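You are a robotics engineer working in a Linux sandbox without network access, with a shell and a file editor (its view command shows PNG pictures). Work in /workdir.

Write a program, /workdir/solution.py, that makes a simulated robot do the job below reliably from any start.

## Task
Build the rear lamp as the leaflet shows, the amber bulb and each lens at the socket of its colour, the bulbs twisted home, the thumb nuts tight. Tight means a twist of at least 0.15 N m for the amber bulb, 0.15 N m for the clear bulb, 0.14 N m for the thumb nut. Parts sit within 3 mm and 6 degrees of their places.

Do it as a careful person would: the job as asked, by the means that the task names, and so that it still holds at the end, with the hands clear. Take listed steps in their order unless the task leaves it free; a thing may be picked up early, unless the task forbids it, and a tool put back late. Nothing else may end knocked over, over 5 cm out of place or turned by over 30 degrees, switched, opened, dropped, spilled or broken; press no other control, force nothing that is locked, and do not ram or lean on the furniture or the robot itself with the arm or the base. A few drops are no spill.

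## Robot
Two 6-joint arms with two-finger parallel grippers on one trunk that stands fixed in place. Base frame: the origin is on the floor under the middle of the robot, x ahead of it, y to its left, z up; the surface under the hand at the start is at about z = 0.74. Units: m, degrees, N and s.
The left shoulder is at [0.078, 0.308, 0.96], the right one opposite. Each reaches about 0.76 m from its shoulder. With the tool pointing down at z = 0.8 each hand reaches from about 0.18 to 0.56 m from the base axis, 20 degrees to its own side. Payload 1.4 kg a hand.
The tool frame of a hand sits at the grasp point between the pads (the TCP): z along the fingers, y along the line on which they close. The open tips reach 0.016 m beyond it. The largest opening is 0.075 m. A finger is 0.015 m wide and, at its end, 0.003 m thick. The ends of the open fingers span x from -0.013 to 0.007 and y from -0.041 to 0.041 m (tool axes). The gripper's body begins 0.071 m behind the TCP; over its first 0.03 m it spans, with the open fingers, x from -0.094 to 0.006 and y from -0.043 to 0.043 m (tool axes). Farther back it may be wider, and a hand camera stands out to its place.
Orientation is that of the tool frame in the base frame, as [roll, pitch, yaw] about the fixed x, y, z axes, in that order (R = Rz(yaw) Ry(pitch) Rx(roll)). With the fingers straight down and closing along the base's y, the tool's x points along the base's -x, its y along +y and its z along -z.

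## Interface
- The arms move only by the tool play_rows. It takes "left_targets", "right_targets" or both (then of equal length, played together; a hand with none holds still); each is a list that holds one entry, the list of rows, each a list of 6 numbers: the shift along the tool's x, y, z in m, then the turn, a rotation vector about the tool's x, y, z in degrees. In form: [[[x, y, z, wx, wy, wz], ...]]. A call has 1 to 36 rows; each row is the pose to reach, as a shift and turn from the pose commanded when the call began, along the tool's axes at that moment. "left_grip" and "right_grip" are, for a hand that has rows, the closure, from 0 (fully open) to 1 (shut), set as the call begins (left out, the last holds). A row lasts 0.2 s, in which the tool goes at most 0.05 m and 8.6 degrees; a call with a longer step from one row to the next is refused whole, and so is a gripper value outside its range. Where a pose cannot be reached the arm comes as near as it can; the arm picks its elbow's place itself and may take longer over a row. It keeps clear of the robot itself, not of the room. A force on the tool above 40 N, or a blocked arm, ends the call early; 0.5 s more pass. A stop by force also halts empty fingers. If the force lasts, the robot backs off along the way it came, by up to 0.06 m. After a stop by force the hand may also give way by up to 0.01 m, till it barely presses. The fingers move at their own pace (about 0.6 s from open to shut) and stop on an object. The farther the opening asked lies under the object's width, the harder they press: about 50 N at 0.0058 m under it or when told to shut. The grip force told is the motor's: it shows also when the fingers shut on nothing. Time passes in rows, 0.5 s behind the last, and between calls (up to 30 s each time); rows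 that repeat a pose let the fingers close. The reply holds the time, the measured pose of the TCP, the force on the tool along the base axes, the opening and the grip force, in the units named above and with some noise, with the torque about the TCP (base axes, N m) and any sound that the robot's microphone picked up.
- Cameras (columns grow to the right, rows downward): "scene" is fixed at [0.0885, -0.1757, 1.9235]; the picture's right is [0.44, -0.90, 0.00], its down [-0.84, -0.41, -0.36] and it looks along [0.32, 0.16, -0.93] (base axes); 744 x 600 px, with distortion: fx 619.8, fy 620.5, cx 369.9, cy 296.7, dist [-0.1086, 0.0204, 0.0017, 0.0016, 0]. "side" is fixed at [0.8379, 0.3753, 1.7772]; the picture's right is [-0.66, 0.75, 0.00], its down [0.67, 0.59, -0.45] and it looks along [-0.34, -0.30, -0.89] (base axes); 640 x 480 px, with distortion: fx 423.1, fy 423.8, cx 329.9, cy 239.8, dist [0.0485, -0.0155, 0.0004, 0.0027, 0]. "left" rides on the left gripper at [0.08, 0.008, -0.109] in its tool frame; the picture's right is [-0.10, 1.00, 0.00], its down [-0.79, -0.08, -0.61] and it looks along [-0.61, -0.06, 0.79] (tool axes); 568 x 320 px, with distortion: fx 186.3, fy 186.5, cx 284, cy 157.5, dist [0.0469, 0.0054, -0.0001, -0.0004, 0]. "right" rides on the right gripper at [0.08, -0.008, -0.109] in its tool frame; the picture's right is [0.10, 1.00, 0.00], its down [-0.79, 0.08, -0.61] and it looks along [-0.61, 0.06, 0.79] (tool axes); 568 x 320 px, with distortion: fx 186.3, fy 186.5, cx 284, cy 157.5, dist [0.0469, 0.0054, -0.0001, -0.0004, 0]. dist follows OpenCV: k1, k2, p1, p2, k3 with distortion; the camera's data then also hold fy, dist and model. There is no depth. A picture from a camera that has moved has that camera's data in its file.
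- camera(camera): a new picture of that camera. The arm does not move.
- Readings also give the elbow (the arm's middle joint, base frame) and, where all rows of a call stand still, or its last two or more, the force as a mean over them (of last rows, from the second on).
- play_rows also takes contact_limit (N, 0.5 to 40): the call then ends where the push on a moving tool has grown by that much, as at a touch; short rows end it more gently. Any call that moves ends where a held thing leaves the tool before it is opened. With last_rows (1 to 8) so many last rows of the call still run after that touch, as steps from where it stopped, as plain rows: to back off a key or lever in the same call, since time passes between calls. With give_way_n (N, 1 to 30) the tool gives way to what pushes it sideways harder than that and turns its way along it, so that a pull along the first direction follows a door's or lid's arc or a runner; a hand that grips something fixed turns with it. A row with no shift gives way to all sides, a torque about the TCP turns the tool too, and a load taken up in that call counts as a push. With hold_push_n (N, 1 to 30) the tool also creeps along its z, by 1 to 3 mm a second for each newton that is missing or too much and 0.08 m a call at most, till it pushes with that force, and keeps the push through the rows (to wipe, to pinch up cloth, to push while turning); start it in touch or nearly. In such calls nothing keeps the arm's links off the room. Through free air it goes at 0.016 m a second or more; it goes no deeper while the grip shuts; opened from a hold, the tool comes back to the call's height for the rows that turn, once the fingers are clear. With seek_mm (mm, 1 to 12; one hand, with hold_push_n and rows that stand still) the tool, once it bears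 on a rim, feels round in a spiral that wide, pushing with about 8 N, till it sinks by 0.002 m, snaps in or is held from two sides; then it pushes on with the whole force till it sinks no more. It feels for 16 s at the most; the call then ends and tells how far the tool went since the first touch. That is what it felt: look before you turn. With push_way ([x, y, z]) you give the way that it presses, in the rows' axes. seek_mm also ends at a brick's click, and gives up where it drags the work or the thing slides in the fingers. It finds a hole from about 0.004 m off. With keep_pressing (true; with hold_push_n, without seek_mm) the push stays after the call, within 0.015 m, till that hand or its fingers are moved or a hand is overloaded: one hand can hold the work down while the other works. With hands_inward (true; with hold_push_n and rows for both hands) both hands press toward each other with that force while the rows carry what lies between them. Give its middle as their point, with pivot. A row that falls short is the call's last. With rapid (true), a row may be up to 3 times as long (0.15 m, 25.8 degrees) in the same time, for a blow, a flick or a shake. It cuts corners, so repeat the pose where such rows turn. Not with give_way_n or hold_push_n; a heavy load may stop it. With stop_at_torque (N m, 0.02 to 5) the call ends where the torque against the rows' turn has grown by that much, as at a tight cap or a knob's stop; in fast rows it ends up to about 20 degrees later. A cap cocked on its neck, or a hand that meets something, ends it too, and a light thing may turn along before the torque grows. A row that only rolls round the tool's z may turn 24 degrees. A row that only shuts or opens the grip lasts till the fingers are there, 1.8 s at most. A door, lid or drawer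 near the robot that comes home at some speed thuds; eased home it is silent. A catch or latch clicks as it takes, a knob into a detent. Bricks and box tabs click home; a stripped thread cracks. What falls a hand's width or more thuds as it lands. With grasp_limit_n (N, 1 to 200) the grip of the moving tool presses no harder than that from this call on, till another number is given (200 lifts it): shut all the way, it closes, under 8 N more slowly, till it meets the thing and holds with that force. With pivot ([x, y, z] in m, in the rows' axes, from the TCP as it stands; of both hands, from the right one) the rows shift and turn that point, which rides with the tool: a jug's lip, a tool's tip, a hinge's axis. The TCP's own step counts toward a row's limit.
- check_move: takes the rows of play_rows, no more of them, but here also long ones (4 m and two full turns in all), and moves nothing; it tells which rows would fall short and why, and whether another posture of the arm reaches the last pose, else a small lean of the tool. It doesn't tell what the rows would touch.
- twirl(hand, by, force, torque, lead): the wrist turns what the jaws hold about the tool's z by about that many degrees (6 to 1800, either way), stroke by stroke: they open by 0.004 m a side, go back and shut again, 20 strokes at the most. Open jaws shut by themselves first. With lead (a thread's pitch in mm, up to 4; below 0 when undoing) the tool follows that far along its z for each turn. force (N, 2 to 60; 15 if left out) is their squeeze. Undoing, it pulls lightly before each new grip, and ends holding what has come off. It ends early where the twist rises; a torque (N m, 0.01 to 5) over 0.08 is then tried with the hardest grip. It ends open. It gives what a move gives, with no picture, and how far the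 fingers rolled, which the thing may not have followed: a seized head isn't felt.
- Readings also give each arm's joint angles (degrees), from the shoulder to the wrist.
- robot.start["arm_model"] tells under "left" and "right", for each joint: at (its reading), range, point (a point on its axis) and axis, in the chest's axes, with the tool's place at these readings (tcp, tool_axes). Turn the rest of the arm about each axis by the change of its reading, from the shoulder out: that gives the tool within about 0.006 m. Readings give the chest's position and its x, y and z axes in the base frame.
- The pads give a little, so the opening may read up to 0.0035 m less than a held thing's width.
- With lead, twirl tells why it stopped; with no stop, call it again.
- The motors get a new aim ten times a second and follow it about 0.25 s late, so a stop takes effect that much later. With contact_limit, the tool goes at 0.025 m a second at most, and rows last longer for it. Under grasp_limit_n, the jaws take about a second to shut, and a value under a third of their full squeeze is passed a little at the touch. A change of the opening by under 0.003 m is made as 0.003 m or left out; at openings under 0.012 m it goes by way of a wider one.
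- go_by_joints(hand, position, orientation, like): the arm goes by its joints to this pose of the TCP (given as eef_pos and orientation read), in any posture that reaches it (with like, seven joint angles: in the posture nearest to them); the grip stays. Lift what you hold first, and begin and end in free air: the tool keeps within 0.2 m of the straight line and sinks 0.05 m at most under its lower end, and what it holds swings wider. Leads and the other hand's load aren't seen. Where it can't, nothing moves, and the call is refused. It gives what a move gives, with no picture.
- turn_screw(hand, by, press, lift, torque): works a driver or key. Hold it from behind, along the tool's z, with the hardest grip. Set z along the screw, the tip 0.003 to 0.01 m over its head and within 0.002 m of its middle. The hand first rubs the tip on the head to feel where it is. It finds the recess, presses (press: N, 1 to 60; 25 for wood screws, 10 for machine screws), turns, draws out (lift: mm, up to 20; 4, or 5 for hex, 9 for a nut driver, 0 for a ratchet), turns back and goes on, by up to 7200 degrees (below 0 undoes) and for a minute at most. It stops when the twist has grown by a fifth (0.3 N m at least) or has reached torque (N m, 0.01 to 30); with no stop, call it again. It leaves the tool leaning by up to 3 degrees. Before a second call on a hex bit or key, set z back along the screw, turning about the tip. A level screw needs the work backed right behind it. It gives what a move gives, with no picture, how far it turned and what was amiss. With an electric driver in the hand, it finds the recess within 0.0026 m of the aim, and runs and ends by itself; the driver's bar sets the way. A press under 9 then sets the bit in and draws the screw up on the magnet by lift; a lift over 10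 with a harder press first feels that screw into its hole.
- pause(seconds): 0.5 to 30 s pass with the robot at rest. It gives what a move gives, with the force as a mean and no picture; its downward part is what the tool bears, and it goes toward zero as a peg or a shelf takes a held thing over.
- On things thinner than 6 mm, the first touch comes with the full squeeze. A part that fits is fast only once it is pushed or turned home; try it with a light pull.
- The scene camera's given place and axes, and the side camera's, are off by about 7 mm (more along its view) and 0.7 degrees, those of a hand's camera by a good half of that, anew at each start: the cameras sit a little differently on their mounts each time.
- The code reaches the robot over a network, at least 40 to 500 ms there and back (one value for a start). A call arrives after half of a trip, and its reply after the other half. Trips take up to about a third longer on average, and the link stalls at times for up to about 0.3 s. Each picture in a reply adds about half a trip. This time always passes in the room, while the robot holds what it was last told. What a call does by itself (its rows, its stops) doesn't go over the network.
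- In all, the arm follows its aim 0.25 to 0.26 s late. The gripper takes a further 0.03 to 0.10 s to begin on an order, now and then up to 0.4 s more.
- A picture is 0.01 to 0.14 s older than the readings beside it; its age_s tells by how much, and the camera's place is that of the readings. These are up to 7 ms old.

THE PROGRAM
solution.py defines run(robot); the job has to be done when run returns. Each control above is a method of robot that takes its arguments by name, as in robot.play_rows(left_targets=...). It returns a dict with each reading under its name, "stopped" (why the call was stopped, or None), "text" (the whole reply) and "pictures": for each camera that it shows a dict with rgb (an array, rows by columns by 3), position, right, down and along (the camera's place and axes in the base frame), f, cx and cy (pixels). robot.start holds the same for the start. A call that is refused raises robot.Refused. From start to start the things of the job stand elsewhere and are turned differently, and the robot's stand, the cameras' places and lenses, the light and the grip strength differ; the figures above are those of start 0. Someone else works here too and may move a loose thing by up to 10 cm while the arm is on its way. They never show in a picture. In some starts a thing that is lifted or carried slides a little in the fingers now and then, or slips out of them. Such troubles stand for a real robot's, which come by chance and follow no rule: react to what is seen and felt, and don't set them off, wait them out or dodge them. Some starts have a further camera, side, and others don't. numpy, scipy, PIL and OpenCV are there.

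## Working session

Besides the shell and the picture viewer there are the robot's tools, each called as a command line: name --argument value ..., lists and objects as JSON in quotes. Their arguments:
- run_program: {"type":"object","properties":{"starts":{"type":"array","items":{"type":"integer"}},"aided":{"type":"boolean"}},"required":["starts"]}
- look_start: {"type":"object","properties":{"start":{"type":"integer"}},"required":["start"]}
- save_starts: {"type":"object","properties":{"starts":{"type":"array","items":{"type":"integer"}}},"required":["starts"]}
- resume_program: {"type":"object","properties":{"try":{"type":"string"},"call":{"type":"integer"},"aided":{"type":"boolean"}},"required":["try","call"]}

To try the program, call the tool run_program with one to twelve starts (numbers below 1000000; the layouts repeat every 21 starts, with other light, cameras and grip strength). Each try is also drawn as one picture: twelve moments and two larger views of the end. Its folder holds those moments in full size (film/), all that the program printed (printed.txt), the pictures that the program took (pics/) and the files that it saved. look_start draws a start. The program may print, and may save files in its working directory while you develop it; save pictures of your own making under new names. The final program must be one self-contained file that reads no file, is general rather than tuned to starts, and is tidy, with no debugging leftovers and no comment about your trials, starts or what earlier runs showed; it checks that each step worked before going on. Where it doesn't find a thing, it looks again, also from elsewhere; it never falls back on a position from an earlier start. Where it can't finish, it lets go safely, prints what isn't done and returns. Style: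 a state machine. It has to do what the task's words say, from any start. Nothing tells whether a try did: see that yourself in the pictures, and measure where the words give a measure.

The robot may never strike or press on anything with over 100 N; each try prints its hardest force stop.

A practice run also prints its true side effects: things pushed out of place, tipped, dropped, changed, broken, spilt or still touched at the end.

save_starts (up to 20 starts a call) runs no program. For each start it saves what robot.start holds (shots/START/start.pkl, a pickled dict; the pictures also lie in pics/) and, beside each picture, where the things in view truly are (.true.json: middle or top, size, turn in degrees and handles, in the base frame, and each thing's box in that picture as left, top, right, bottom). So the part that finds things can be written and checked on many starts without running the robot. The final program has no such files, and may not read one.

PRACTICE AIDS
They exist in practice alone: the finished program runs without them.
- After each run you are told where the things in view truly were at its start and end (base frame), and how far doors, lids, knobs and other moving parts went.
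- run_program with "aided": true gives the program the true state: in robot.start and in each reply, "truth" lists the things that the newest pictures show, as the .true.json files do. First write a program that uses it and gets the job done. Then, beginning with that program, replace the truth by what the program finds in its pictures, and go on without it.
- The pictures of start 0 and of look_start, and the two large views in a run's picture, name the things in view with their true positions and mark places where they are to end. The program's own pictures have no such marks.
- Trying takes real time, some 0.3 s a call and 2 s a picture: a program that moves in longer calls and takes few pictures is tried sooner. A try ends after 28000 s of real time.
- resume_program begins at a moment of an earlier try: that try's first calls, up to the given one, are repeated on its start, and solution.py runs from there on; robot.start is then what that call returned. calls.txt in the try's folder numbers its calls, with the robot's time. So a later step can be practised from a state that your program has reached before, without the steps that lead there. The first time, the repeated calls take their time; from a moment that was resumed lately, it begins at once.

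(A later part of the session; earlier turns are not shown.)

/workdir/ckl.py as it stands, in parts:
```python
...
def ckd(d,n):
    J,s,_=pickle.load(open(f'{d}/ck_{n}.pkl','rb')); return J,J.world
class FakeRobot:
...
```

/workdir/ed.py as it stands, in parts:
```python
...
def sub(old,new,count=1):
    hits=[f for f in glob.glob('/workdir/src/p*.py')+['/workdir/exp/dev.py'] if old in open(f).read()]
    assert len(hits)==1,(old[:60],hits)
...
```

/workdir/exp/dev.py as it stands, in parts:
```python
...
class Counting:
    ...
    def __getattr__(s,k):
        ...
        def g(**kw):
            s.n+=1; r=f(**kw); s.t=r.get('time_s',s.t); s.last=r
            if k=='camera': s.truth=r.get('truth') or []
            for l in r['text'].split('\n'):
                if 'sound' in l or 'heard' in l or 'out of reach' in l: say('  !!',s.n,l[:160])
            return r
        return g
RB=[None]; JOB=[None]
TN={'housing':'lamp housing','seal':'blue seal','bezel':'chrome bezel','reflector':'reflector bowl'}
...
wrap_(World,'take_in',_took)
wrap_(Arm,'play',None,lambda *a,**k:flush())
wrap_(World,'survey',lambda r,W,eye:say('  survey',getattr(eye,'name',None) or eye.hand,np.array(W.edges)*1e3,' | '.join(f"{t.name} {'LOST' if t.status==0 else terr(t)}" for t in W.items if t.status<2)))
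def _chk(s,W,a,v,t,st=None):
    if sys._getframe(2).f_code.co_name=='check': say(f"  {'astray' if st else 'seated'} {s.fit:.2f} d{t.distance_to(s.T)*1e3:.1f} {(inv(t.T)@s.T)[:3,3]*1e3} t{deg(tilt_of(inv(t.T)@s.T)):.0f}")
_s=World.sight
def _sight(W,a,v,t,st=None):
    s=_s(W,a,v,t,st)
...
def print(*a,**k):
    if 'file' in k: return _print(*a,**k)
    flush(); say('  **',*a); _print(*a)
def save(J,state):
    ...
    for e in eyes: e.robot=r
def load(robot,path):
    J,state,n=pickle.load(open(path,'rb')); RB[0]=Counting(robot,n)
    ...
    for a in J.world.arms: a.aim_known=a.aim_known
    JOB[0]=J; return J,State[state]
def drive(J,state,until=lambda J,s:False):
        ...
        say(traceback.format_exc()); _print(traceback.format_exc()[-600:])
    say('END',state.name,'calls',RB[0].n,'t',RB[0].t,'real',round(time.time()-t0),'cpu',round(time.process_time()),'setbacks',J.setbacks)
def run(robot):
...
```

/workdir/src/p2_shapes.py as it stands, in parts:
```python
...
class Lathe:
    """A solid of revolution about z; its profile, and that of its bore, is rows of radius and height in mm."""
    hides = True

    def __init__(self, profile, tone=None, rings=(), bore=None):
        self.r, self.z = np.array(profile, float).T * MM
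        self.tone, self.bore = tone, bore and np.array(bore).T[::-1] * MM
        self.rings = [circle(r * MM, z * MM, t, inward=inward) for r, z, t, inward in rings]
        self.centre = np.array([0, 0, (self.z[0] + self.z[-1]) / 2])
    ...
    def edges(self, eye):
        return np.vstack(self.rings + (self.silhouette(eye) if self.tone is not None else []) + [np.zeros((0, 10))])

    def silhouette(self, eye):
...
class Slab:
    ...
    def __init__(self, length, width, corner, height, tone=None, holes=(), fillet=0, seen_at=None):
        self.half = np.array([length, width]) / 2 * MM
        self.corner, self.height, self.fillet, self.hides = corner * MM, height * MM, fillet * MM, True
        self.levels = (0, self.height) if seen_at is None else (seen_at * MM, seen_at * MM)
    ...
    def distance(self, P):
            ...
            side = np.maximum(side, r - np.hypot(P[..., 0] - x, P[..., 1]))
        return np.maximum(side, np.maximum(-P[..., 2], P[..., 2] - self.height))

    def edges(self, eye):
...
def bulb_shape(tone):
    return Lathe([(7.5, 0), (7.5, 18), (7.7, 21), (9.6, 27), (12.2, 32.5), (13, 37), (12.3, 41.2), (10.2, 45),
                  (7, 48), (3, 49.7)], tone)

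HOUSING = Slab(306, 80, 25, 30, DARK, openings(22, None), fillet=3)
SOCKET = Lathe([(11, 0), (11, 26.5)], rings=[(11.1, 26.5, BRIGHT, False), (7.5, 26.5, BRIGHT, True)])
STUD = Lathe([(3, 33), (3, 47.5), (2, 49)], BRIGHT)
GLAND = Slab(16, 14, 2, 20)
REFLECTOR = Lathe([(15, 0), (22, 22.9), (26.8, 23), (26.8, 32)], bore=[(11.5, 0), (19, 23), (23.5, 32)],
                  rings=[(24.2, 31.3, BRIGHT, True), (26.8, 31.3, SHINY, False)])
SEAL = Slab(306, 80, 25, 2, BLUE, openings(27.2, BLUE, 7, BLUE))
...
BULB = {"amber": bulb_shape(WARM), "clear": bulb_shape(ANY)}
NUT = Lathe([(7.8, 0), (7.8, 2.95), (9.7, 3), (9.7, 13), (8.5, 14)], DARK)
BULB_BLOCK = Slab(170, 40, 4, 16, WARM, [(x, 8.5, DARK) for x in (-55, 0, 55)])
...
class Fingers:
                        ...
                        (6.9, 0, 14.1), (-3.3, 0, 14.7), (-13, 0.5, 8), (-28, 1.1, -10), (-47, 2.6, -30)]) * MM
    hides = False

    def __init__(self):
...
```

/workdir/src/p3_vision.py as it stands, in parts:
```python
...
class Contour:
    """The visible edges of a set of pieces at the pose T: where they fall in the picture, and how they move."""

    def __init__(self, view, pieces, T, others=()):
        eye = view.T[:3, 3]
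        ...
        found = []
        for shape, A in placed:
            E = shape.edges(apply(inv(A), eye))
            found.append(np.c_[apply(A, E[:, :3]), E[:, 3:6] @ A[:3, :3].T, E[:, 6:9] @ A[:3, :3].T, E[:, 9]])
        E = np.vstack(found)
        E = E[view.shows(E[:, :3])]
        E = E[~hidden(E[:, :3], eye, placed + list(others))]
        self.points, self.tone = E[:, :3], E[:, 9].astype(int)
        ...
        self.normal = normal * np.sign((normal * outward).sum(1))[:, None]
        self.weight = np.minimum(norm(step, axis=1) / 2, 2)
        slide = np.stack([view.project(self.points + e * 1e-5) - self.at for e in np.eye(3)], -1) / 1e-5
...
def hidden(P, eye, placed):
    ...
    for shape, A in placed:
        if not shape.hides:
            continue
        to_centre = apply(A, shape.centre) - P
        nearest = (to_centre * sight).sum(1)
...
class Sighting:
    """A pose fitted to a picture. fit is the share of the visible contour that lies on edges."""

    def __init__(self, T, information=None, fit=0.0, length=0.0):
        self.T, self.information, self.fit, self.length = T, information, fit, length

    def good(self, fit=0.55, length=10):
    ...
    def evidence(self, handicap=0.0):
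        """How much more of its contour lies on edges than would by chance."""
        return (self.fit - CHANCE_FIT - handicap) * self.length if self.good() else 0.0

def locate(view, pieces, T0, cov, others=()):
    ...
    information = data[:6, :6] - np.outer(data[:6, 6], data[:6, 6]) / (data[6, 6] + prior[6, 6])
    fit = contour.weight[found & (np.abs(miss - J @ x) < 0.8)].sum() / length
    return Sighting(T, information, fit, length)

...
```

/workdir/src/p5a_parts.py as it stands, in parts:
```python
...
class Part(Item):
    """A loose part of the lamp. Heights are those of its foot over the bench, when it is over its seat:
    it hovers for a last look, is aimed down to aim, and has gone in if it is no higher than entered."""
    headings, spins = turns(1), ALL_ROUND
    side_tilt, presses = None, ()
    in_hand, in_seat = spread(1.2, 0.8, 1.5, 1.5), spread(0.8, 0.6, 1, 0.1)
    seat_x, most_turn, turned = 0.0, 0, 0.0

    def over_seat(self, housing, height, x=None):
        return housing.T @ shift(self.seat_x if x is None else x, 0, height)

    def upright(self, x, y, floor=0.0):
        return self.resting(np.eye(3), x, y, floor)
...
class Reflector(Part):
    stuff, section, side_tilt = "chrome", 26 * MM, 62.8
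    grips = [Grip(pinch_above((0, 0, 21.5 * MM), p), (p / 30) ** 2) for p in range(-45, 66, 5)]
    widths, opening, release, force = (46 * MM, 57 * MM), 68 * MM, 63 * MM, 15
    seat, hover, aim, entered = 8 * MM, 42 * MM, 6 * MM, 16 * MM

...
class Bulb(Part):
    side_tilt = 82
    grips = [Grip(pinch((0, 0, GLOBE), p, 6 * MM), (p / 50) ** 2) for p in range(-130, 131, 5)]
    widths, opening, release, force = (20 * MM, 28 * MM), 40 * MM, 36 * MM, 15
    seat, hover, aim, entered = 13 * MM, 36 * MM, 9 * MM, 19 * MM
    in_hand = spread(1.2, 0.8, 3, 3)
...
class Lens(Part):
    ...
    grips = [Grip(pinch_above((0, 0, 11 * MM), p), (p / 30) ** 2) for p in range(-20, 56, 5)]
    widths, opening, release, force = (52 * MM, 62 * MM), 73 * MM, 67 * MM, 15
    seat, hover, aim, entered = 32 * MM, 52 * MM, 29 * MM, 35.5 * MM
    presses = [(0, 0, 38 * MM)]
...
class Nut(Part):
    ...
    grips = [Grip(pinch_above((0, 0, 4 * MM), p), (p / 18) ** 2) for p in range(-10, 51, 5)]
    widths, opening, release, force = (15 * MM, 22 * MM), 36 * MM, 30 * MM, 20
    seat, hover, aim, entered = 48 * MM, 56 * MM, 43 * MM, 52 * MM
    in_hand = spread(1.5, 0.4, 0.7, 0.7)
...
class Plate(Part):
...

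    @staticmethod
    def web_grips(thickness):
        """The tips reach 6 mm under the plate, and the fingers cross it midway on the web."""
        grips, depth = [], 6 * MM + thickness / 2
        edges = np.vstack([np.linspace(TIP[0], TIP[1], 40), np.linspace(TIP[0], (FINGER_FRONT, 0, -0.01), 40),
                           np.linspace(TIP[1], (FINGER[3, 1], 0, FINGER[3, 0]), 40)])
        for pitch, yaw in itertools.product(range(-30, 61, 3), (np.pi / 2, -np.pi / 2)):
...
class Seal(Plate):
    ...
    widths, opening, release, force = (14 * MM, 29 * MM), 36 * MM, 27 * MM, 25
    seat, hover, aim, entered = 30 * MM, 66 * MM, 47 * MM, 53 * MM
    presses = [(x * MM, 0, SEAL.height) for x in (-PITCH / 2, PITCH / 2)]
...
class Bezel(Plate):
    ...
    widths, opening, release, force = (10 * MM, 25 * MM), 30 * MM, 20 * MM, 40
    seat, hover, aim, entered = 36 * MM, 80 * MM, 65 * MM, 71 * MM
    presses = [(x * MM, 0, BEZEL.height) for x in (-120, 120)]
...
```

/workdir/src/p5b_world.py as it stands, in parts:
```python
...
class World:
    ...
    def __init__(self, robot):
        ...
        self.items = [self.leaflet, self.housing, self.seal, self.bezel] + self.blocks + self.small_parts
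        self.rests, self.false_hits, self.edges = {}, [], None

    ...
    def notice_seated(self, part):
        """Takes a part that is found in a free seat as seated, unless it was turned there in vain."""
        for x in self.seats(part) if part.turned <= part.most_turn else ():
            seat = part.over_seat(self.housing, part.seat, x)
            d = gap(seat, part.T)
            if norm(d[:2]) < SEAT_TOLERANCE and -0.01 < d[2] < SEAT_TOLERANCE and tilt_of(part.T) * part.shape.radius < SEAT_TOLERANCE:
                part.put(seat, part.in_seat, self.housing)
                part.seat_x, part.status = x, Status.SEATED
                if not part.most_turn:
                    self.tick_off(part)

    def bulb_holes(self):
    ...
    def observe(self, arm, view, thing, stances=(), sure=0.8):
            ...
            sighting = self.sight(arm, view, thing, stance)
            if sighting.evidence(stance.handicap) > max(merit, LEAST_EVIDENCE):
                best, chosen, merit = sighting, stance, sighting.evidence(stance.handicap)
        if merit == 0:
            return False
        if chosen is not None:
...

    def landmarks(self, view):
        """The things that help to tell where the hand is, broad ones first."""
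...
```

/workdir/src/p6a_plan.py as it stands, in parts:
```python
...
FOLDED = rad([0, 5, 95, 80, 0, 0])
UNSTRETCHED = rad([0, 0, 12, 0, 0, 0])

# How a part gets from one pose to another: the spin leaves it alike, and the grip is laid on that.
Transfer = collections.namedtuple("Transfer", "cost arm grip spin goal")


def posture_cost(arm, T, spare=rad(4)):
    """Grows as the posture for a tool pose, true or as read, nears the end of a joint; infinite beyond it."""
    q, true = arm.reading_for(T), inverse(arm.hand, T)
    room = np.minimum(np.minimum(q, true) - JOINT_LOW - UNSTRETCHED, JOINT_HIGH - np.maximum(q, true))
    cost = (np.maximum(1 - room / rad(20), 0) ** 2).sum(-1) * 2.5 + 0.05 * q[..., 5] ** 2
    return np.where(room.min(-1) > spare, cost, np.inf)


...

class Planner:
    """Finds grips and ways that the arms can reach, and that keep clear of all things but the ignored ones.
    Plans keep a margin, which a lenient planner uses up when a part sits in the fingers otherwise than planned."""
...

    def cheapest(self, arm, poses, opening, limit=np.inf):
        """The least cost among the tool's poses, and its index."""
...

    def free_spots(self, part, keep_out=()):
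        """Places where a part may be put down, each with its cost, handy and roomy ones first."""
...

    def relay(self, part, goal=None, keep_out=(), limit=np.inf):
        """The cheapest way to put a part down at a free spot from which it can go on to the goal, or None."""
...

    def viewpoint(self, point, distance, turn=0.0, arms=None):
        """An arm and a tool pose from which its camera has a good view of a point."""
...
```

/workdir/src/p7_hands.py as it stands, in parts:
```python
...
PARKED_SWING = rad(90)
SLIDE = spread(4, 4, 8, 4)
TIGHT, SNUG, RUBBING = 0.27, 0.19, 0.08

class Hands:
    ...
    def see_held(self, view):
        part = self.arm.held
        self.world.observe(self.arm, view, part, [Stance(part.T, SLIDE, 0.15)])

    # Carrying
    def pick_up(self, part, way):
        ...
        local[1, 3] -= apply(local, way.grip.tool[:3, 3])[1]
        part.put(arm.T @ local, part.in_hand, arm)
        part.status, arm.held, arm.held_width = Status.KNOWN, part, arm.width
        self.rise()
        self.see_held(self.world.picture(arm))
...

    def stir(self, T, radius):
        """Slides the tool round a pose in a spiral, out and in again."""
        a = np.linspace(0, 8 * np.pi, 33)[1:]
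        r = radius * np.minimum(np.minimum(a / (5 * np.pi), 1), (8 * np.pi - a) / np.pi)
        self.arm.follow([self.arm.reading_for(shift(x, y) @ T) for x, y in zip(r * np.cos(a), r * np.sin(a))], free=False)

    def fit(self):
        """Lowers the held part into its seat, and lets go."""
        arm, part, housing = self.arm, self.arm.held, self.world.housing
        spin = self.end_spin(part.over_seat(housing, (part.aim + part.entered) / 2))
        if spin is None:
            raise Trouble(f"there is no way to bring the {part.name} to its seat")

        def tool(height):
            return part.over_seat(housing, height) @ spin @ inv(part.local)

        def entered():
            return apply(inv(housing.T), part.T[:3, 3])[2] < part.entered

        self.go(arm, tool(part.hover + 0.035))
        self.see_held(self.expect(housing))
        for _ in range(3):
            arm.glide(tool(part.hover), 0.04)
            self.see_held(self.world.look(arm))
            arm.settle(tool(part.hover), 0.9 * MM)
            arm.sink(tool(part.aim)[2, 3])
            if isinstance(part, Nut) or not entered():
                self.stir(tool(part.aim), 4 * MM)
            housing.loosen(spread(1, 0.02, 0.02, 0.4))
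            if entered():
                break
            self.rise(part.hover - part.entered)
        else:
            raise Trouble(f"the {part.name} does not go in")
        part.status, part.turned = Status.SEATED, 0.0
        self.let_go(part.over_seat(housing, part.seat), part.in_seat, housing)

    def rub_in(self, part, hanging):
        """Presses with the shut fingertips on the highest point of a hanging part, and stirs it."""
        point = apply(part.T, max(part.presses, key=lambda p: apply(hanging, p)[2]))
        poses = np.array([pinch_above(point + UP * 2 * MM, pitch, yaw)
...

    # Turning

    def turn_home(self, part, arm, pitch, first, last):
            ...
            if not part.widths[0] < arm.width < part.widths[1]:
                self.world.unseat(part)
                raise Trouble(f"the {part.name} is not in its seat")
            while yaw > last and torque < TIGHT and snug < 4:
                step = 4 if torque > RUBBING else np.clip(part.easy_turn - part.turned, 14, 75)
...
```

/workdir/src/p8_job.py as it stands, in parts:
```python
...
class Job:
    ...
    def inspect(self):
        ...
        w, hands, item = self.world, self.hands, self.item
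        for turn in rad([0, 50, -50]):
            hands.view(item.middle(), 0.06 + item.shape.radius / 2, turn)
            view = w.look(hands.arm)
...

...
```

View /workdir/v/m.jpg

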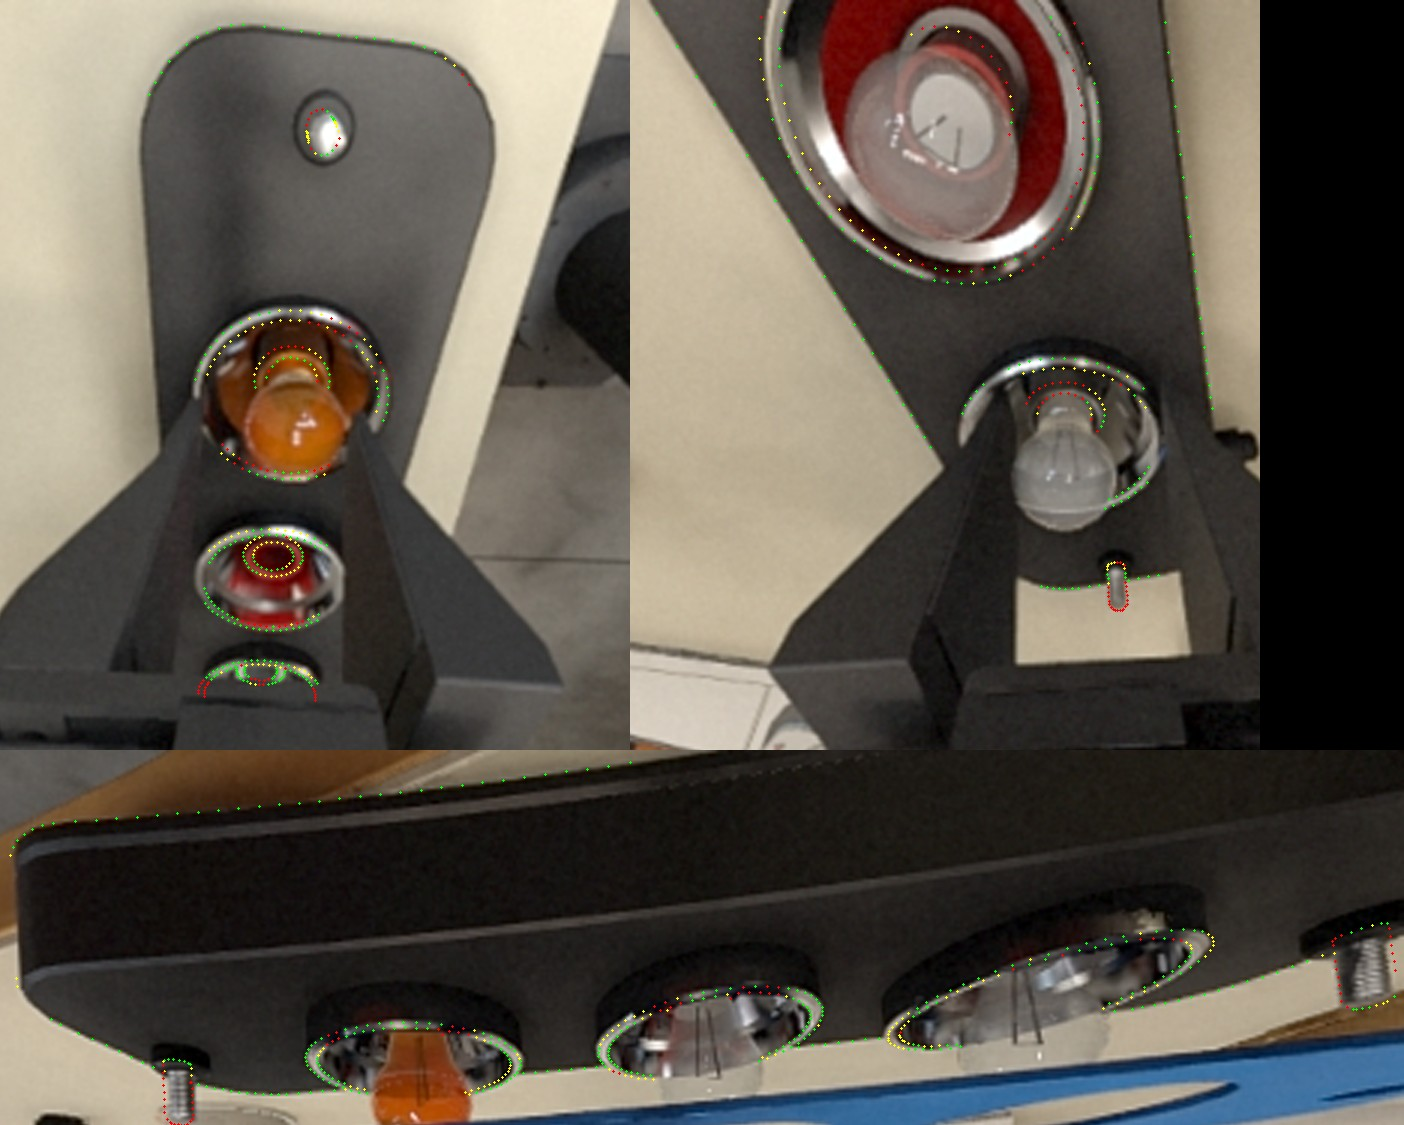

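```bash
cd /workdir && python3 - <<'E'
from ed import sub
# ---- shapes
sub('''    """A solid of revolution about z; its profile, and that of its bore, is rows of radius and height in mm."""
    hides = True

    def __init__(self, profile, tone=None, rings=(), bore=None):
        self.r, self.z = np.array(profile, float).T * MM
''','''    """A solid of revolution about z; its profile, and that of its bore, is rows of radius and height in mm.
    Its outline shows from the height seen_from up. A clear one does not hide the other pieces of its thing."""

    def __init__(self, profile, tone=None, rings=(), bore=None, seen_from=0, clear=False):
        self.r, self.z = np.array(profile, float).T * MM
        self.seen_from, self.clear = seen_from * MM, clear
''')
sub('''        return np.vstack(self.rings + (self.silhouette(eye) if self.tone is not None else []) + [np.zeros((0, 10))])
''','''        E = np.vstack(self.rings + (self.silhouette(eye) if self.tone is not None else []) + [np.zeros((0, 10))])
        return E[E[:, 2] >= self.seen_from]
''')
sub("self.corner, self.height, self.fillet, self.hides = corner * MM, height * MM, fillet * MM, True","self.corner, self.height, self.fillet, self.clear = corner * MM, height * MM, fillet * MM, False")
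sub('''        return np.maximum(side, np.maximum(-P[..., 2], P[..., 2] - self.height))
''','''        side, end = side + self.fillet, np.maximum(-P[..., 2], P[..., 2] - self.height) + self.fillet
        return np.where((side > 0) & (end > 0), np.hypot(side, end), np.maximum(side, end)) - self.fillet
''')
sub("    hides = False\n","    clear = True\n")
sub('''                  (7, 48), (3, 49.7)], tone)''','''                  (7, 48), (3, 49.7)], tone, seen_from=19, clear=True)''')
sub('''SOCKET = Lathe([(11, 0), (11, 26.5)], rings=[(11.1, 26.5, BRIGHT, False), (7.5, 26.5, BRIGHT, True)])''',
'''SOCKET = Lathe([(11, 0), (11, 26.5)], bore=[(7.7, 0), (7.7, 26.5)],
               rings=[(11.1, 26.5, BRIGHT, False), (7.5, 26.5, BRIGHT, True)])''')
sub('''REFLECTOR = Lathe([(15, 0), (22, 22.9), (26.8, 23), (26.8, 32)], bore=[(11.5, 0), (19, 23), (23.5, 32)],
                  rings=[(24.2, 31.3, BRIGHT, True), (26.8, 31.3, SHINY, False)])''',
'''BOWL = [(15, 0), (22, 22.9), (26.8, 23), (26.8, 32)]
REFLECTOR = Lathe(BOWL, bore=[(11.5, 0), (19, 23), (23.5, 32)],
                  rings=[(24.2, 31.3, BRIGHT, True), (26.8, 31.3, SHINY, False)])
REFLECTOR_WALL = Lathe(BOWL, ANY, clear=True)''')
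sub('''NUT = Lathe(''','''BULB_CAP = Lathe([(7.5, 0), (7.5, 17.5)], ANY, rings=[(7, 18, BRIGHT, False)])
NUT = Lathe(''')
# ---- vision
sub('''    """The visible edges of a set of pieces at the pose T: where they fall in the picture, and how they move."""
''','''    """The visible edges of a set of pieces at the pose T: where they fall in the picture, and how they move.
    The pieces after the first are details, and count less."""
''')
sub('''        for shape, A in placed:
            E = shape.edges(apply(inv(A), eye))
            found.append(np.c_[apply(A, E[:, :3]), E[:, 3:6] @ A[:3, :3].T, E[:, 6:9] @ A[:3, :3].T, E[:, 9]])
''','''        for i, (shape, A) in enumerate(placed):
            E, R = shape.edges(apply(inv(A), eye)), A[:3, :3].T
            found.append(np.c_[apply(A, E[:, :3]), E[:, 3:6] @ R, E[:, 6:9] @ R, E[:, 9], np.full(len(E), 0.4 if i else 1)])
''')
sub("E = E[~hidden(E[:, :3], eye, placed + list(others))]","E = E[~hidden(E[:, :3], eye, [piece for piece in placed if not piece[0].clear] + list(others))]")
sub("self.weight = np.minimum(norm(step, axis=1) / 2, 2)","""self.weight = np.minimum(norm(step, axis=1) / 2, 3) * E[:, 10]
        self.tolerance = np.maximum(0.8, 0.45 * MM * view.focal[0] / norm(self.points - eye, axis=1))""")
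sub('''        if not shape.hides:
            continue
''','')
sub("(np.abs(miss - J @ x) < 0.8)].sum() / length\n    return Sighting(T, information, fit, length)",
    "(np.abs(miss - J @ x) < contour.tolerance)].sum() / length\n    return Sighting(T, information, fit, length, gap(T0, T) @ prior[:6, :6] @ gap(T0, T))")
sub('''    """A pose fitted to a picture. fit is the share of the visible contour that lies on edges."""

    def __init__(self, T, information=None, fit=0.0, length=0.0):
        self.T, self.information, self.fit, self.length = T, information, fit, length
''','''    """A pose fitted to a picture. fit is the share of the visible contour that lies on edges, and surprise is
    the square of how far the pose lies from the expected one, in standard deviations."""

    def __init__(self, T, information=None, fit=0.0, length=0.0, surprise=0.0):
        self.T, self.information, self.fit, self.length, self.surprise = T, information, fit, length, surprise
''')
sub("return (self.fit - CHANCE_FIT - handicap) * self.length if self.good() else 0.0","return (self.fit - CHANCE_FIT - handicap) * self.length - self.surprise / 2 if self.good() else -np.inf")
sub('''        if merit == 0:
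            return False''','''        if merit <= 0:
            return False''')
sub('''            if sighting.evidence(stance.handicap) > max(merit, LEAST_EVIDENCE):''','''            if sighting.evidence(stance.handicap) > max(merit, LEAST_EVIDENCE) and self.has_room(thing, sighting.T):''')
sub('''    def landmarks(self, view):''','''    def has_room(self, thing, T):
        """Whether a small part could be at T without sticking in a thing whose place is well known."""
        P = apply(T, thing.shape.cloud)
        solids = [piece for t in self.things(thing) if t.status >= Status.KNOWN for piece in t.placed()]
        return thing not in self.small_parts or all(shape.distance(apply(inv(A), P)).min() > -4 * MM for shape, A in solids)

    def landmarks(self, view):''')
# ---- parts
sub('''    side_tilt, presses = None, ()
''','''    side_tilt, presses, details = None, (), []
''')
sub('''    seat_x, most_turn, turned = 0.0, 0, 0.0

''','''    seat_x, most_turn, turned, nudges = 0.0, 0, 0.0, 0

    def features(self):
        return self.pieces() + [(shape, np.eye(4)) for shape in self.details]

    def may_be_rubbed(self):
        return bool(self.presses) and self.nudges < 3

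''')
sub('''    """A loose part of the lamp. Heights are those of its foot over the bench, when it is over its seat:
    it hovers for a last look, is aimed down to aim, and has gone in if it is no higher than entered."""''',
'''    """A loose part of the lamp. Heights are those of its foot over the bench, when it is over its seat: it hovers
    for a last look, is caught at the mouth if it is off, and is aimed down to aim. presses are points to rub it in by."""''')
sub('''    stuff, section, side_tilt = "chrome", 26 * MM, 62.8''','''    stuff, section, side_tilt, details = "chrome", 26 * MM, 62.8, [REFLECTOR_WALL]''')
sub("(46 * MM, 57 * MM), 68 * MM, 63 * MM, 15","(46 * MM, 57 * MM), 68 * MM, 63 * MM, 35")
sub("seat, hover, aim, entered = 8 * MM, 42 * MM, 6 * MM, 16 * MM","seat, hover, mouth, aim = 8 * MM, 40 * MM, 26.5 * MM, 7 * MM")
sub("    side_tilt = 82\n","    side_tilt, details = 82, [BULB_CAP]\n")
sub("(20 * MM, 28 * MM), 40 * MM, 36 * MM, 15","(20 * MM, 28 * MM), 40 * MM, 36 * MM, 30")
sub("seat, hover, aim, entered = 13 * MM, 36 * MM, 9 * MM, 19 * MM","seat, hover, mouth, aim = 13 * MM, 36 * MM, 26.5 * MM, 10 * MM")
sub("(52 * MM, 62 * MM), 73 * MM, 67 * MM, 15","(52 * MM, 62 * MM), 73 * MM, 67 * MM, 25")
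sub("seat, hover, aim, entered = 32 * MM, 52 * MM, 29 * MM, 35.5 * MM","seat, hover, mouth, aim = 32 * MM, 52 * MM, 40 * MM, 30 * MM")
sub("(15 * MM, 22 * MM), 36 * MM, 30 * MM, 20","(15 * MM, 22 * MM), 36 * MM, 30 * MM, 30")
sub("seat, hover, aim, entered = 48 * MM, 56 * MM, 43 * MM, 52 * MM","seat, hover, mouth, aim = 48 * MM, 56 * MM, 49 * MM, 44 * MM")
sub("seat, hover, aim, entered = 30 * MM, 66 * MM, 47 * MM, 53 * MM","seat, hover, mouth, aim = 30 * MM, 66 * MM, 49 * MM, 47 * MM")
sub("seat, hover, aim, entered = 36 * MM, 80 * MM, 65 * MM, 71 * MM","seat, hover, mouth, aim = 36 * MM, 80 * MM, 70 * MM, 65 * MM")
sub('''    def upright(self, x, y, floor=0.0):''','''    def at_release(self, housing, x=None):
        return self.over_seat(housing, max(self.seat, self.aim) + 3 * MM, x)

    def upright(self, x, y, floor=0.0):''')
sub("part.over_seat(w.housing, (part.aim + part.entered) / 2, x))","part.at_release(w.housing, x))")
# ---- world
sub("self.rests, self.false_hits, self.edges = {}, [], None","self.rests, self.false_hits, self.mishaps, self.edges = {}, [], [], None")
sub('''        """Takes a part that is found in a free seat as seated, unless it was turned there in vain."""
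        for x in self.seats(part) if part.turned <= part.most_turn else ():
            seat = part.over_seat(self.housing, part.seat, x)
            d = gap(seat, part.T)
            if norm(d[:2]) < SEAT_TOLERANCE and -0.01 < d[2] < SEAT_TOLERANCE and tilt_of(part.T) * part.shape.radius < SEAT_TOLERANCE:
                part.put(seat, part.in_seat, self.housing)
                part.seat_x, part.status = x, Status.SEATED
                if not part.most_turn:
                    self.tick_off(part)
''','''        """Takes a part that is found in a free seat, or near enough to be rubbed in, as seated, unless that was in vain."""
        near = 0.025 if part.may_be_rubbed() else SEAT_TOLERANCE
        for x in self.seats(part) if part.nudges < 4 else ():
            seat = part.over_seat(self.housing, part.seat, x)
            d = gap(seat, part.T)
            if max(norm(d[:2]), d[2], -d[2] - 7 * MM, tilt_of(part.T) * part.shape.radius) < near:
                part.put(seat, part.in_seat, self.housing)
                part.seat_x, part.status = x, Status.SEATED
''')
E
cat > /tmp/plan_edit.py <<'E'
import sys; sys.path.insert(0,'/workdir')
from ed import sub
sub('''UNSTRETCHED = rad([0, 0, 12, 0, 0, 0])
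''','''UNSTRETCHED = rad([0, 0, 12, 0, 0, 0])
HOPELESS = 18
# The corner of the robot's own deck, and balls about the hand (place in the tool frame, radius) that must clear it.
DECK = np.array([0.154, 0.45, 0.852])
HAND_BALLS = np.array([(-44, 0, -166, 65), (-44, 0, -120, 70), (-44, 50, -85, 60), (-44, -50, -85, 60),
                       (85, 0, -118, 48), (0, 40, 0, 46), (0, -40, 0, 46)]) * MM
''')
sub('''    """Grows as the posture for a tool pose, true or as read, nears the end of a joint; infinite beyond it."""
''','''    """Grows as the posture for a tool pose, true or as read, nears the end of a joint or the deck; infinite beyond."""
''')
sub('''    return np.where(room.min(-1) > spare, cost, np.inf)
''','''    balls = np.swapaxes(T[..., :3, :3] @ HAND_BALLS[:, :3].T + T[..., :3, 3:], -1, -2)
    balls[..., 1] = np.abs(balls[..., 1])
    deck = (norm(np.maximum(balls - DECK, 0), axis=-1) - HAND_BALLS[:, 3]).min(-1)
    return np.where((room.min(-1) > spare) & (deck > -0.01), cost + 4 * ramp(deck, 0.025, -0.01), np.inf)
''')
sub('''class Planner:
''','''class Holds:
    """The least cost of each arm and grip on a part at one pose. Crowding is added only where it comes to matter."""

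    def __init__(self, planner, part, T, opening):
        self.planner, self.T, self.opening, self.spin = planner, T, opening, {}
        self.poses = T @ part.spins @ np.array([grip.tool for grip in part.grips])[:, None]
        self.strain = np.array([planner.strain(arm, self.poses) + planner.shyness(arm, self.poses)
                                for arm in planner.world.arms])
        self.cost = self.strain.min(-1)

    def work_out(self, hold):
        if hold not in self.spin:
            self.cost[hold], self.spin[hold] = self.planner.roomiest(self.poses[hold[1]], self.strain[hold], self.opening)


class Planner:
''')
s=open('/workdir/src/p6a_plan.py').read()
a=s.index('    def cheapest(self'); b=s.index('    def free_spots(')
s=s[:a]+'''    def shyness(self, arm, poses):
        """A cost on poses like those in which this arm has met with trouble."""
        return sum(3 * np.exp(-(norm(poses[..., :3, 3] - T[:3, 3], axis=-1) / 0.08) ** 2
                              - (norm(poses[..., :3, :3] - T[:3, :3], axis=(-2, -1)) / 0.5) ** 2)
                   for unlucky, T in self.world.mishaps if unlucky is arm)

    def roomiest(self, poses, strain, opening):
        """The least sum of strain and crowding among the tool's poses, and its index."""
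        best = (np.inf, 0)
        for i in np.argsort(strain):
            if strain[i] >= min(best[0], HOPELESS):
                break
            best = min(best, (strain[i] + self.crowding(poses[i], opening), i))
        return best

    def cheapest(self, arm, poses, opening):
        return self.roomiest(poses, self.strain(arm, poses) + self.shyness(arm, poses), opening)

    def join(self, part, start, goal, limit):
        """The cheapest way to carry a part between two sets of holds in one grip, or None."""
        while True:
            costs = start.cost + goal.cost + [grip.cost for grip in part.grips]
            hold = np.unravel_index(costs.argmin(), costs.shape)
            if costs[hold] >= limit:
                return None
            if hold in start.spin and hold in goal.spin:
                return Transfer(costs[hold], self.world.arms[hold[0]], part.grips[hold[1]], part.spins[start.spin[hold]], goal.T)
            (goal if hold in start.spin else start).work_out(hold)

    def transfer(self, part, goal, limit=HOPELESS):
        return self.join(part, Holds(self, part, part.T, part.opening), Holds(self, part, goal, part.release), limit)

'''+s[b:]
a=s.index('    def relay(self'); b=s.index('    def viewpoint(')
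s=s[:a]+'''    def relay(self, part, goal=None, keep_out=()):
        """The cheapest way to put a part down at a free spot from which it can go on to the goal, or None."""
        ends = [Holds(self, part, T, part.opening) for T in (part.T, goal) if T is not None]
        if not all(self.join(part, end, end, 2 * HOPELESS) for end in ends):
            return None
        best, limit = None, 2 * HOPELESS
        for cost, (x, y) in self.free_spots(part, keep_out):
            cost += 3 * norm(part.middle()[:2] - (x, y))
            for T in part.set_downs(x, y):
                between = Holds(self, part, T, part.opening)
                ways = [self.join(part, end, between, min(limit - cost, HOPELESS)) for end in ends]
                if all(ways) and cost + sum(way.cost for way in ways) < limit:
                    best, limit = ways[0], cost + sum(way.cost for way in ways)
        return best

'''+s[b:]
open('/workdir/src/p6a_plan.py','w').write(s)
sub("best, limit = None, 16","best, limit = None, HOPELESS")
sub("way = Planner(w, part).transfer(part, part.T, goal, limit)","way = Planner(w, part).transfer(part, goal, limit)")
sub("way = planner.transfer(part, part.T, goal) or planner.relay(part, goal)","way = planner.transfer(part, goal) or planner.relay(part, goal)")
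E
python3 /tmp/plan_edit.py && python3 t1.py
```

```text
Traceback (most recent call last):
  File "/workdir/t1.py", line 7, in <module>
    g=w.sight(arm,view,w.housing); w.take_in(arm,view,w.housing,g)
  File "src", line 1470, in sight
  File "src", line 539, in locate
  File "src", line 436, in __init__
  File "src", line 212, in edges
AttributeError: 'Lathe' object has no attribute 'seen_from'
```

```bash
cd /workdir && cat > /tmp/e2.py <<'E'
import sys; sys.path.insert(0,'/workdir')
from ed import sub
sub('''SLIDE = spread(4, 4, 8, 4)
''','''SLIDE = np.diag(np.r_[np.array([3, 0.3, 3]) * MM, rad([2, 8, 2])] ** 2)
PADS = np.array([0, 0, 10 * MM])
''')
sub('''        part = self.arm.held
        self.world.observe(self.arm, view, part, [Stance(part.T, SLIDE, 0.15)])
''','''        """Fits the held part to a picture, where it was gripped or, if it has slid in the fingers, near there."""
        arm, part = self.arm, self.arm.held
        carry = lever(part.T[:3, 3] - apply(arm.T, PADS)) @ part.axes()
        self.world.observe(arm, view, part, [Stance(part.T, carry @ SLIDE @ carry.T, 0.15)])
''')
sub('''        part.put(arm.T @ local, part.in_hand, arm)
        part.status, arm.held, arm.held_width = Status.KNOWN, part, arm.width
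''','''        carry = lever(arm.T[:3, :3] @ (local[:3, 3] - PADS))
        part.put(arm.T @ local, carry @ part.in_hand @ carry.T, arm)
        part.status, part.nudges, arm.held, arm.held_width = Status.KNOWN, 0, part, arm.width
''')
s=open('/workdir/src/p7_hands.py').read()
a=s.index('    def stir(self'); b=s.index('    # Turning')
s=s[:a]+'''    def stir(self, T, radius):
        """Slides the tool from a pose out to a circle, round it, and back."""
        a = np.linspace(0, 3 * np.pi, 16)[1:]
        r = radius * np.minimum(np.minimum(a, 3 * np.pi - a) / (np.pi / 2), 1)
        self.arm.follow([self.arm.reading_for(shift(x, y) @ T) for x, y in zip(r * np.cos(a), r * np.sin(a))], free=False)

    def fit(self):
        """Lowers the held part into its seat, and lets go."""
        arm, part, housing = self.arm, self.arm.held, self.world.housing
        spin = self.end_spin(part.at_release(housing))
        if spin is None:
            raise Trouble(f"there is no way to bring the {part.name} to its seat")

        def tool(height):
            return part.over_seat(housing, height) @ spin @ inv(part.local)

        self.go(arm, tool(part.hover + 0.035))
        self.see_held(self.expect(housing))
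        for _ in range(3):
            arm.glide(tool(part.hover), 0.04)
            self.see_held(self.world.look(arm))
            arm.settle(tool(part.hover), 0.9 * MM)
            if self.feel_in(part, tool):
                part.status, part.turned = Status.SEATED, 0.0
                return self.let_go(part.over_seat(housing, part.seat), part.in_seat, housing)
            self.rise(part.hover - part.mouth)
        raise Trouble(f"the {part.name} does not go in")

    def feel_in(self, part, tool):
        """Sinks the hovering part a little past the mouth of its seat, and stirs it there while it is caught.
        A nut sinks too little on its stud to feel that, so it is always stirred, and then looked at."""
        arm, housing, is_nut = self.arm, self.world.housing, isinstance(part, Nut)
        probe = max(part.mouth - 7 * MM, part.aim)

        def offset():
            return gap(tool(probe), arm.T)[:3]

        arm.sink(tool(probe)[2, 3])
        centre = shift(*np.clip(-offset()[:2], -2 * MM, 2 * MM), 1 * MM) @ tool(probe)
        for radius in (2.5 * MM, 4 * MM):
            if is_nut or offset()[2] > 3.5 * MM:
                self.stir(centre, radius)
        housing.loosen(spread(1, 0.02, 0.02, 0.4))
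        if is_nut:
            self.see_held(self.world.look(arm))
            return norm(offset()[:2]) < 2.2 * MM and 0 < offset()[2] < 8 * MM
        if offset()[2] > 4 * MM:
            return False
        if part.aim < probe - 3 * MM:
            arm.glide(shift(z=tool(part.aim)[2, 3] - arm.T[2, 3]) @ arm.T, 0.03, free=False)
        return True

    def rub_in(self, part, hanging):
        """Presses with the shut fingertips on the highest point of a hanging part, and draws and stirs it to its seat."""
        point = max(part.presses, key=lambda p: apply(hanging, p)[2])
        start = apply(hanging, point)
        poses = np.array([pinch_above(start, pitch, yaw) for pitch in (0, 15, 30) for yaw in rad(np.arange(0, 360, 15))])
        planner = Planner(self.world, part, lenient=True)
        (cost, i), arm = min(((planner.cheapest(arm, shift(z=2 * MM) @ poses, 0), arm) for arm in self.world.arms),
                             key=lambda way: way[0])
        if cost < np.inf:
            self.go(arm, shift(z=0.03) @ poses[i], 0)
            self.world.look(arm)
            arm.glide(shift(z=-5 * MM) @ poses[i], 0.03, free=False)
            for radius in (2.5 * MM, 5 * MM):
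                self.stir(shift(*(apply(part.T, point) - start)[:2], -6 * MM) @ poses[i], radius)
            self.rise()

'''+s[b:]
open('/workdir/src/p7_hands.py','w').write(s)
sub('''                self.world.unseat(part)
                raise Trouble(f"the {part.name} is not in its seat")
''','''                self.world.doubt(part, arm.width < part.widths[0])
                raise Trouble(f"the grip on the seated {part.name} is {arm.width / MM:.0f} mm wide")
''')
sub('''        self.world.unseat(part)
        raise Trouble(f"the {part.name} does not get tight")''','''        self.world.doubt(part, True)
        raise Trouble(f"the {part.name} does not get tight")''')
sub('''    @staticmethod
    def unseat(part):
        part.put(part.T, spread(5, 3, 3, 3))
        part.status = Status.SPOTTED
''','''    @staticmethod
    def doubt(part, for_good=False):
        """A part may not be in its seat after all, and has to be looked for."""
        part.put(part.T, spread(5, 3, 3, 3))
        part.status, part.nudges = Status.SPOTTED, 4 if for_good else part.nudges + 1
''')
sub('''            view = hands.expect(w.housing)
            seated =''','''            view = w.look(hands.arm, w.housing)
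            w.identify(hands.arm, view, w.housing)
            seated =''')
sub('''            if part.presses and astray.good() and SEAT_TOLERANCE < part.distance_to(astray.T) < 0.03:
                hands.rub_in(part, astray.T)
                w.housing.loosen(spread(2, 0.02, 0.02, 1))
        w.unseat(part)
''','''            if part.may_be_rubbed() and astray.good(0.7) and SEAT_TOLERANCE < part.distance_to(astray.T) < 0.035:
                part.nudges += 1
                hands.rub_in(part, astray.T)
                w.housing.loosen(spread(2, 0.02, 0.02, 1))
                return State.CHECK
        w.doubt(part)
''')
sub("for turn in rad([0, 40, -40, 0]):","for turn in rad([0, 40, -40]):")
sub('''        if arm:
            part = arm.held
''','''        if arm:
            part = arm.held
            w.mishaps.append((arm, arm.T))
            if w.housing.status == Status.KNOWN and norm(arm.T[:3, 3] - w.housing.middle()) < 0.18:
                w.housing.status = Status.SPOTTED
''')
sub('''        self.housing_placed = False
        raise Trouble(f"there is no way to bring the {self.item.name} to its seat")''','''        self.housing_placed, self.item.status, self.setbacks = False, Status.SPOTTED, self.setbacks + 3
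        raise Trouble(f"there is no way to bring the {self.item.name} to its seat")''')
sub("for turn in rad([0, 50, -50]):\n            hands.view(item.middle(), 0.06","for turn in np.roll(rad([0, 50, -50]), self.setbacks):\n            hands.view(item.middle(), 0.06")
# dev
sub('''            if k=='camera': s.truth=r.get('truth') or []
''','''            if k=='camera': s.truth=r.get('truth') or []
            elif JOB[0] and JOB[0].hands.arm:
                h=JOB[0].hands.arm.hand; f=sys._getframe(1); names=[]
                while f and len(names)<5: names.append(f.f_code.co_name); f=f.f_back
                PEND.append((s.n,h,[x for x in names if x not in('g','play','follow')][:2]))
''')
sub("RB=[None]; JOB=[None]","RB=[None]; JOB=[None]; PEND=[]; TR=open('trace.txt','w')")
sub("wrap_(Arm,'play',None,lambda *a,**k:flush())","""wrap_(Arm,'play',None,lambda *a,**k:flush())
def _rd(r,a,reply):
    if PEND and JOB[0]:
        n,h,names=PEND.pop(); PEND.clear(); H=JOB[0].world.housing
        print(n,h[0],*names,'tcp',(a.T[:3,3]-(0,0,BENCH))*1e3,'inH',apply(inv(H.T),(a.held.T if a.held else a.T)[:3,3])*1e3,'lag',deg(a.aim-a.q) if 0 else '','w',round(a.width*1e3,1),a.squeeze,a.force,round(a.moment[2],2),file=TR,flush=True)
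wrap_(Arm,'read',_rd)""")
sub("    flush(); say('  **',*a); _print(*a)","    flush(); say('  **',*a); a[0].startswith(('The lamp','Not done')) and _print(*a)")
sub("JOB[0]=J; return J,State[state]","upgrade(J); JOB[0]=J; return J,State[state]")
sub("def load(robot,path):",'''def upgrade(J):
    w=J.world; b=Belief(); w.__dict__.setdefault('mishaps',[])
    for t in w.items:
        if not isinstance(t,Block):
            f=type(t)(b,t.colour) if hasattr(t,'colour') else type(t)(b); t.shape,t.extras=f.shape,f.extras
    for t in w.blocks+list(w.rests.values()):
        for sh,_ in t.pieces(): sh.clear=False; sh.seen_from=0
def load(robot,path):''')
sub("'setbacks',J.setbacks)","'setbacks',J.setbacks); _print('setbacks',J.setbacks)")
E
python3 /tmp/e2.py && python3 - <<'E'
s=open('ckl.py').read(); d=open('exp/dev.py').read()
s+="\n_d=open('/workdir/exp/dev.py').read(); exec(_d[_d.index('def upgrade'):_d.index('def load(')])\n"
s=s.replace("open(f'{d}/ck_{n}.pkl','rb')); return J,J.world","open(f'{d}/ck_{n}.pkl','rb')); upgrade(J); return J,J.world")
open('ckl.py','w').write(s)
E
python3 t1.py && python3 build.py exp/dev.py
```

```text
1 254 0.73 [(0, 173, 171, 173, np.float64(0.09)), (1, 98, 47, 72, np.float64(0.03)), (4, 54, 16, 32, np.float64(0.0))]
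3 407 0.67 [(0, 145, 145, 145, np.float64(-0.14)), (1, 94, 17, 53, np.float64(-0.85)), (4, 64, 39, 55, np.float64(-0.01))]
1 389 0.78 [(0, 221, 215, 220, np.float64(-0.04)), (1, 108, 50, 74, np.float64(-0.37)), (4, 92, 60, 85, np.float64(0.07))]
2511 lines
```

```bash
cd /workdir && cat > t2.py <<'E'
from ckl import *
ims=[]
for s,k,ns,wd in [(3,307,(309,311,321,330),.024),(2,251,(253,255,264,270),.0526),(3,388,(390,392),.024),(3,433,(436,438),.024)]:
  for n in ns:
    J,w,arm,view=replay(rdir(38,s),n,k,width=wd); p=arm.held
    w.observe(arm,view,w.housing)
    T0=p.T; g=w.sight(arm,view,p); J.hands.see_held(view); g2=w.sight(arm,view,p)
    print(s,n,f'{g.fit:.2f}/{g.length:.0f} -> {g2.fit:.2f}', 'moved',gap(T0,p.T)[:3]*1e3,'tilt',round(deg(tilt_of(p.T))))
    c,m,f=hits(w,view,p,p.T); ok=f&(np.abs(m)<c.tolerance)
    ims.append(draw(view,[(c.at[ok],(0,255,0)),(c.at[f&~ok],(0,255,255)),(c.at[~f],(0,0,255))],4,(225,95,330,185)))
cv2.imwrite('v/m.jpg',np.vstack([np.hstack(ims[i:i+4]) for i in range(0,12,4)]),[1,90])
for s,n in [(1,399),(3,417)]:
    J,w,arm,view=replay(rdir(38,s),n,width=.075); it=J.item; w.housing.status=Status.SPOTTED
    r=w.identify(arm,view,w.housing); r2=w.identify(arm,view,it); print(s,n,r,r2,it.status,apply(inv(w.housing.T),it.T[:3,3])*1e3,deg(tilt_of(it.T)))
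    if s==1:
        g=w.sight(arm,view,it); a=w.sight(arm,view,it,Stance(it.T,spread(3,8,6,2),0)); print(g.fit,g.length,a.fit,a.length,(inv(it.T)@a.T)[:3,3]*1e3,deg(tilt_of(a.T)))
E
python3 t2.py
```

```text
3 309 0.69/46 -> 0.65 moved [-0.1 -0.6 -0.5] tilt 1
3 311 0.63/45 -> 0.66 moved [-0.   0.  -1.8] tilt 2
3 321 0.60/42 -> 0.70 moved [-2.1 -1.9 -1.7] tilt 9
3 330 0.45/45 -> 0.45 moved [0. 0. 0.] tilt 6
2 253 0.62/74 -> 0.61 moved [-1.4 -1.  -0.2] tilt 1
2 255 0.64/74 -> 0.35 moved [-2.8  0.1 -0.2] tilt 1
2 264 0.41/73 -> 0.41 moved [0. 0. 0.] tilt 0
2 270 0.23/74 -> 0.23 moved [0. 0. 0.] tilt 0
3 390 0.73/43 -> 0.90 moved [-0.7 -2.6  5. ] tilt 5
3 392 0.83/46 -> 0.85 moved [-1.  -0.6  1.1] tilt 0
3 436 0.71/45 -> 0.67 moved [-1.2 -1.1 -0. ] tilt 3
3 438 0.83/45 -> 0.83 moved [-1.1 -0.3  0.4] tilt 2
1 399 False True 3 [-0.  0. 30.] 0.2900214961939914
0.4357234706079152 364.8236177527672 0.9784352932519758 407.03481904221314 [ 2.9 -1.8 11.6] 0.28116533639558694
3 417 True True 3 [74. -0. 13.] 0.32343930773446683
```

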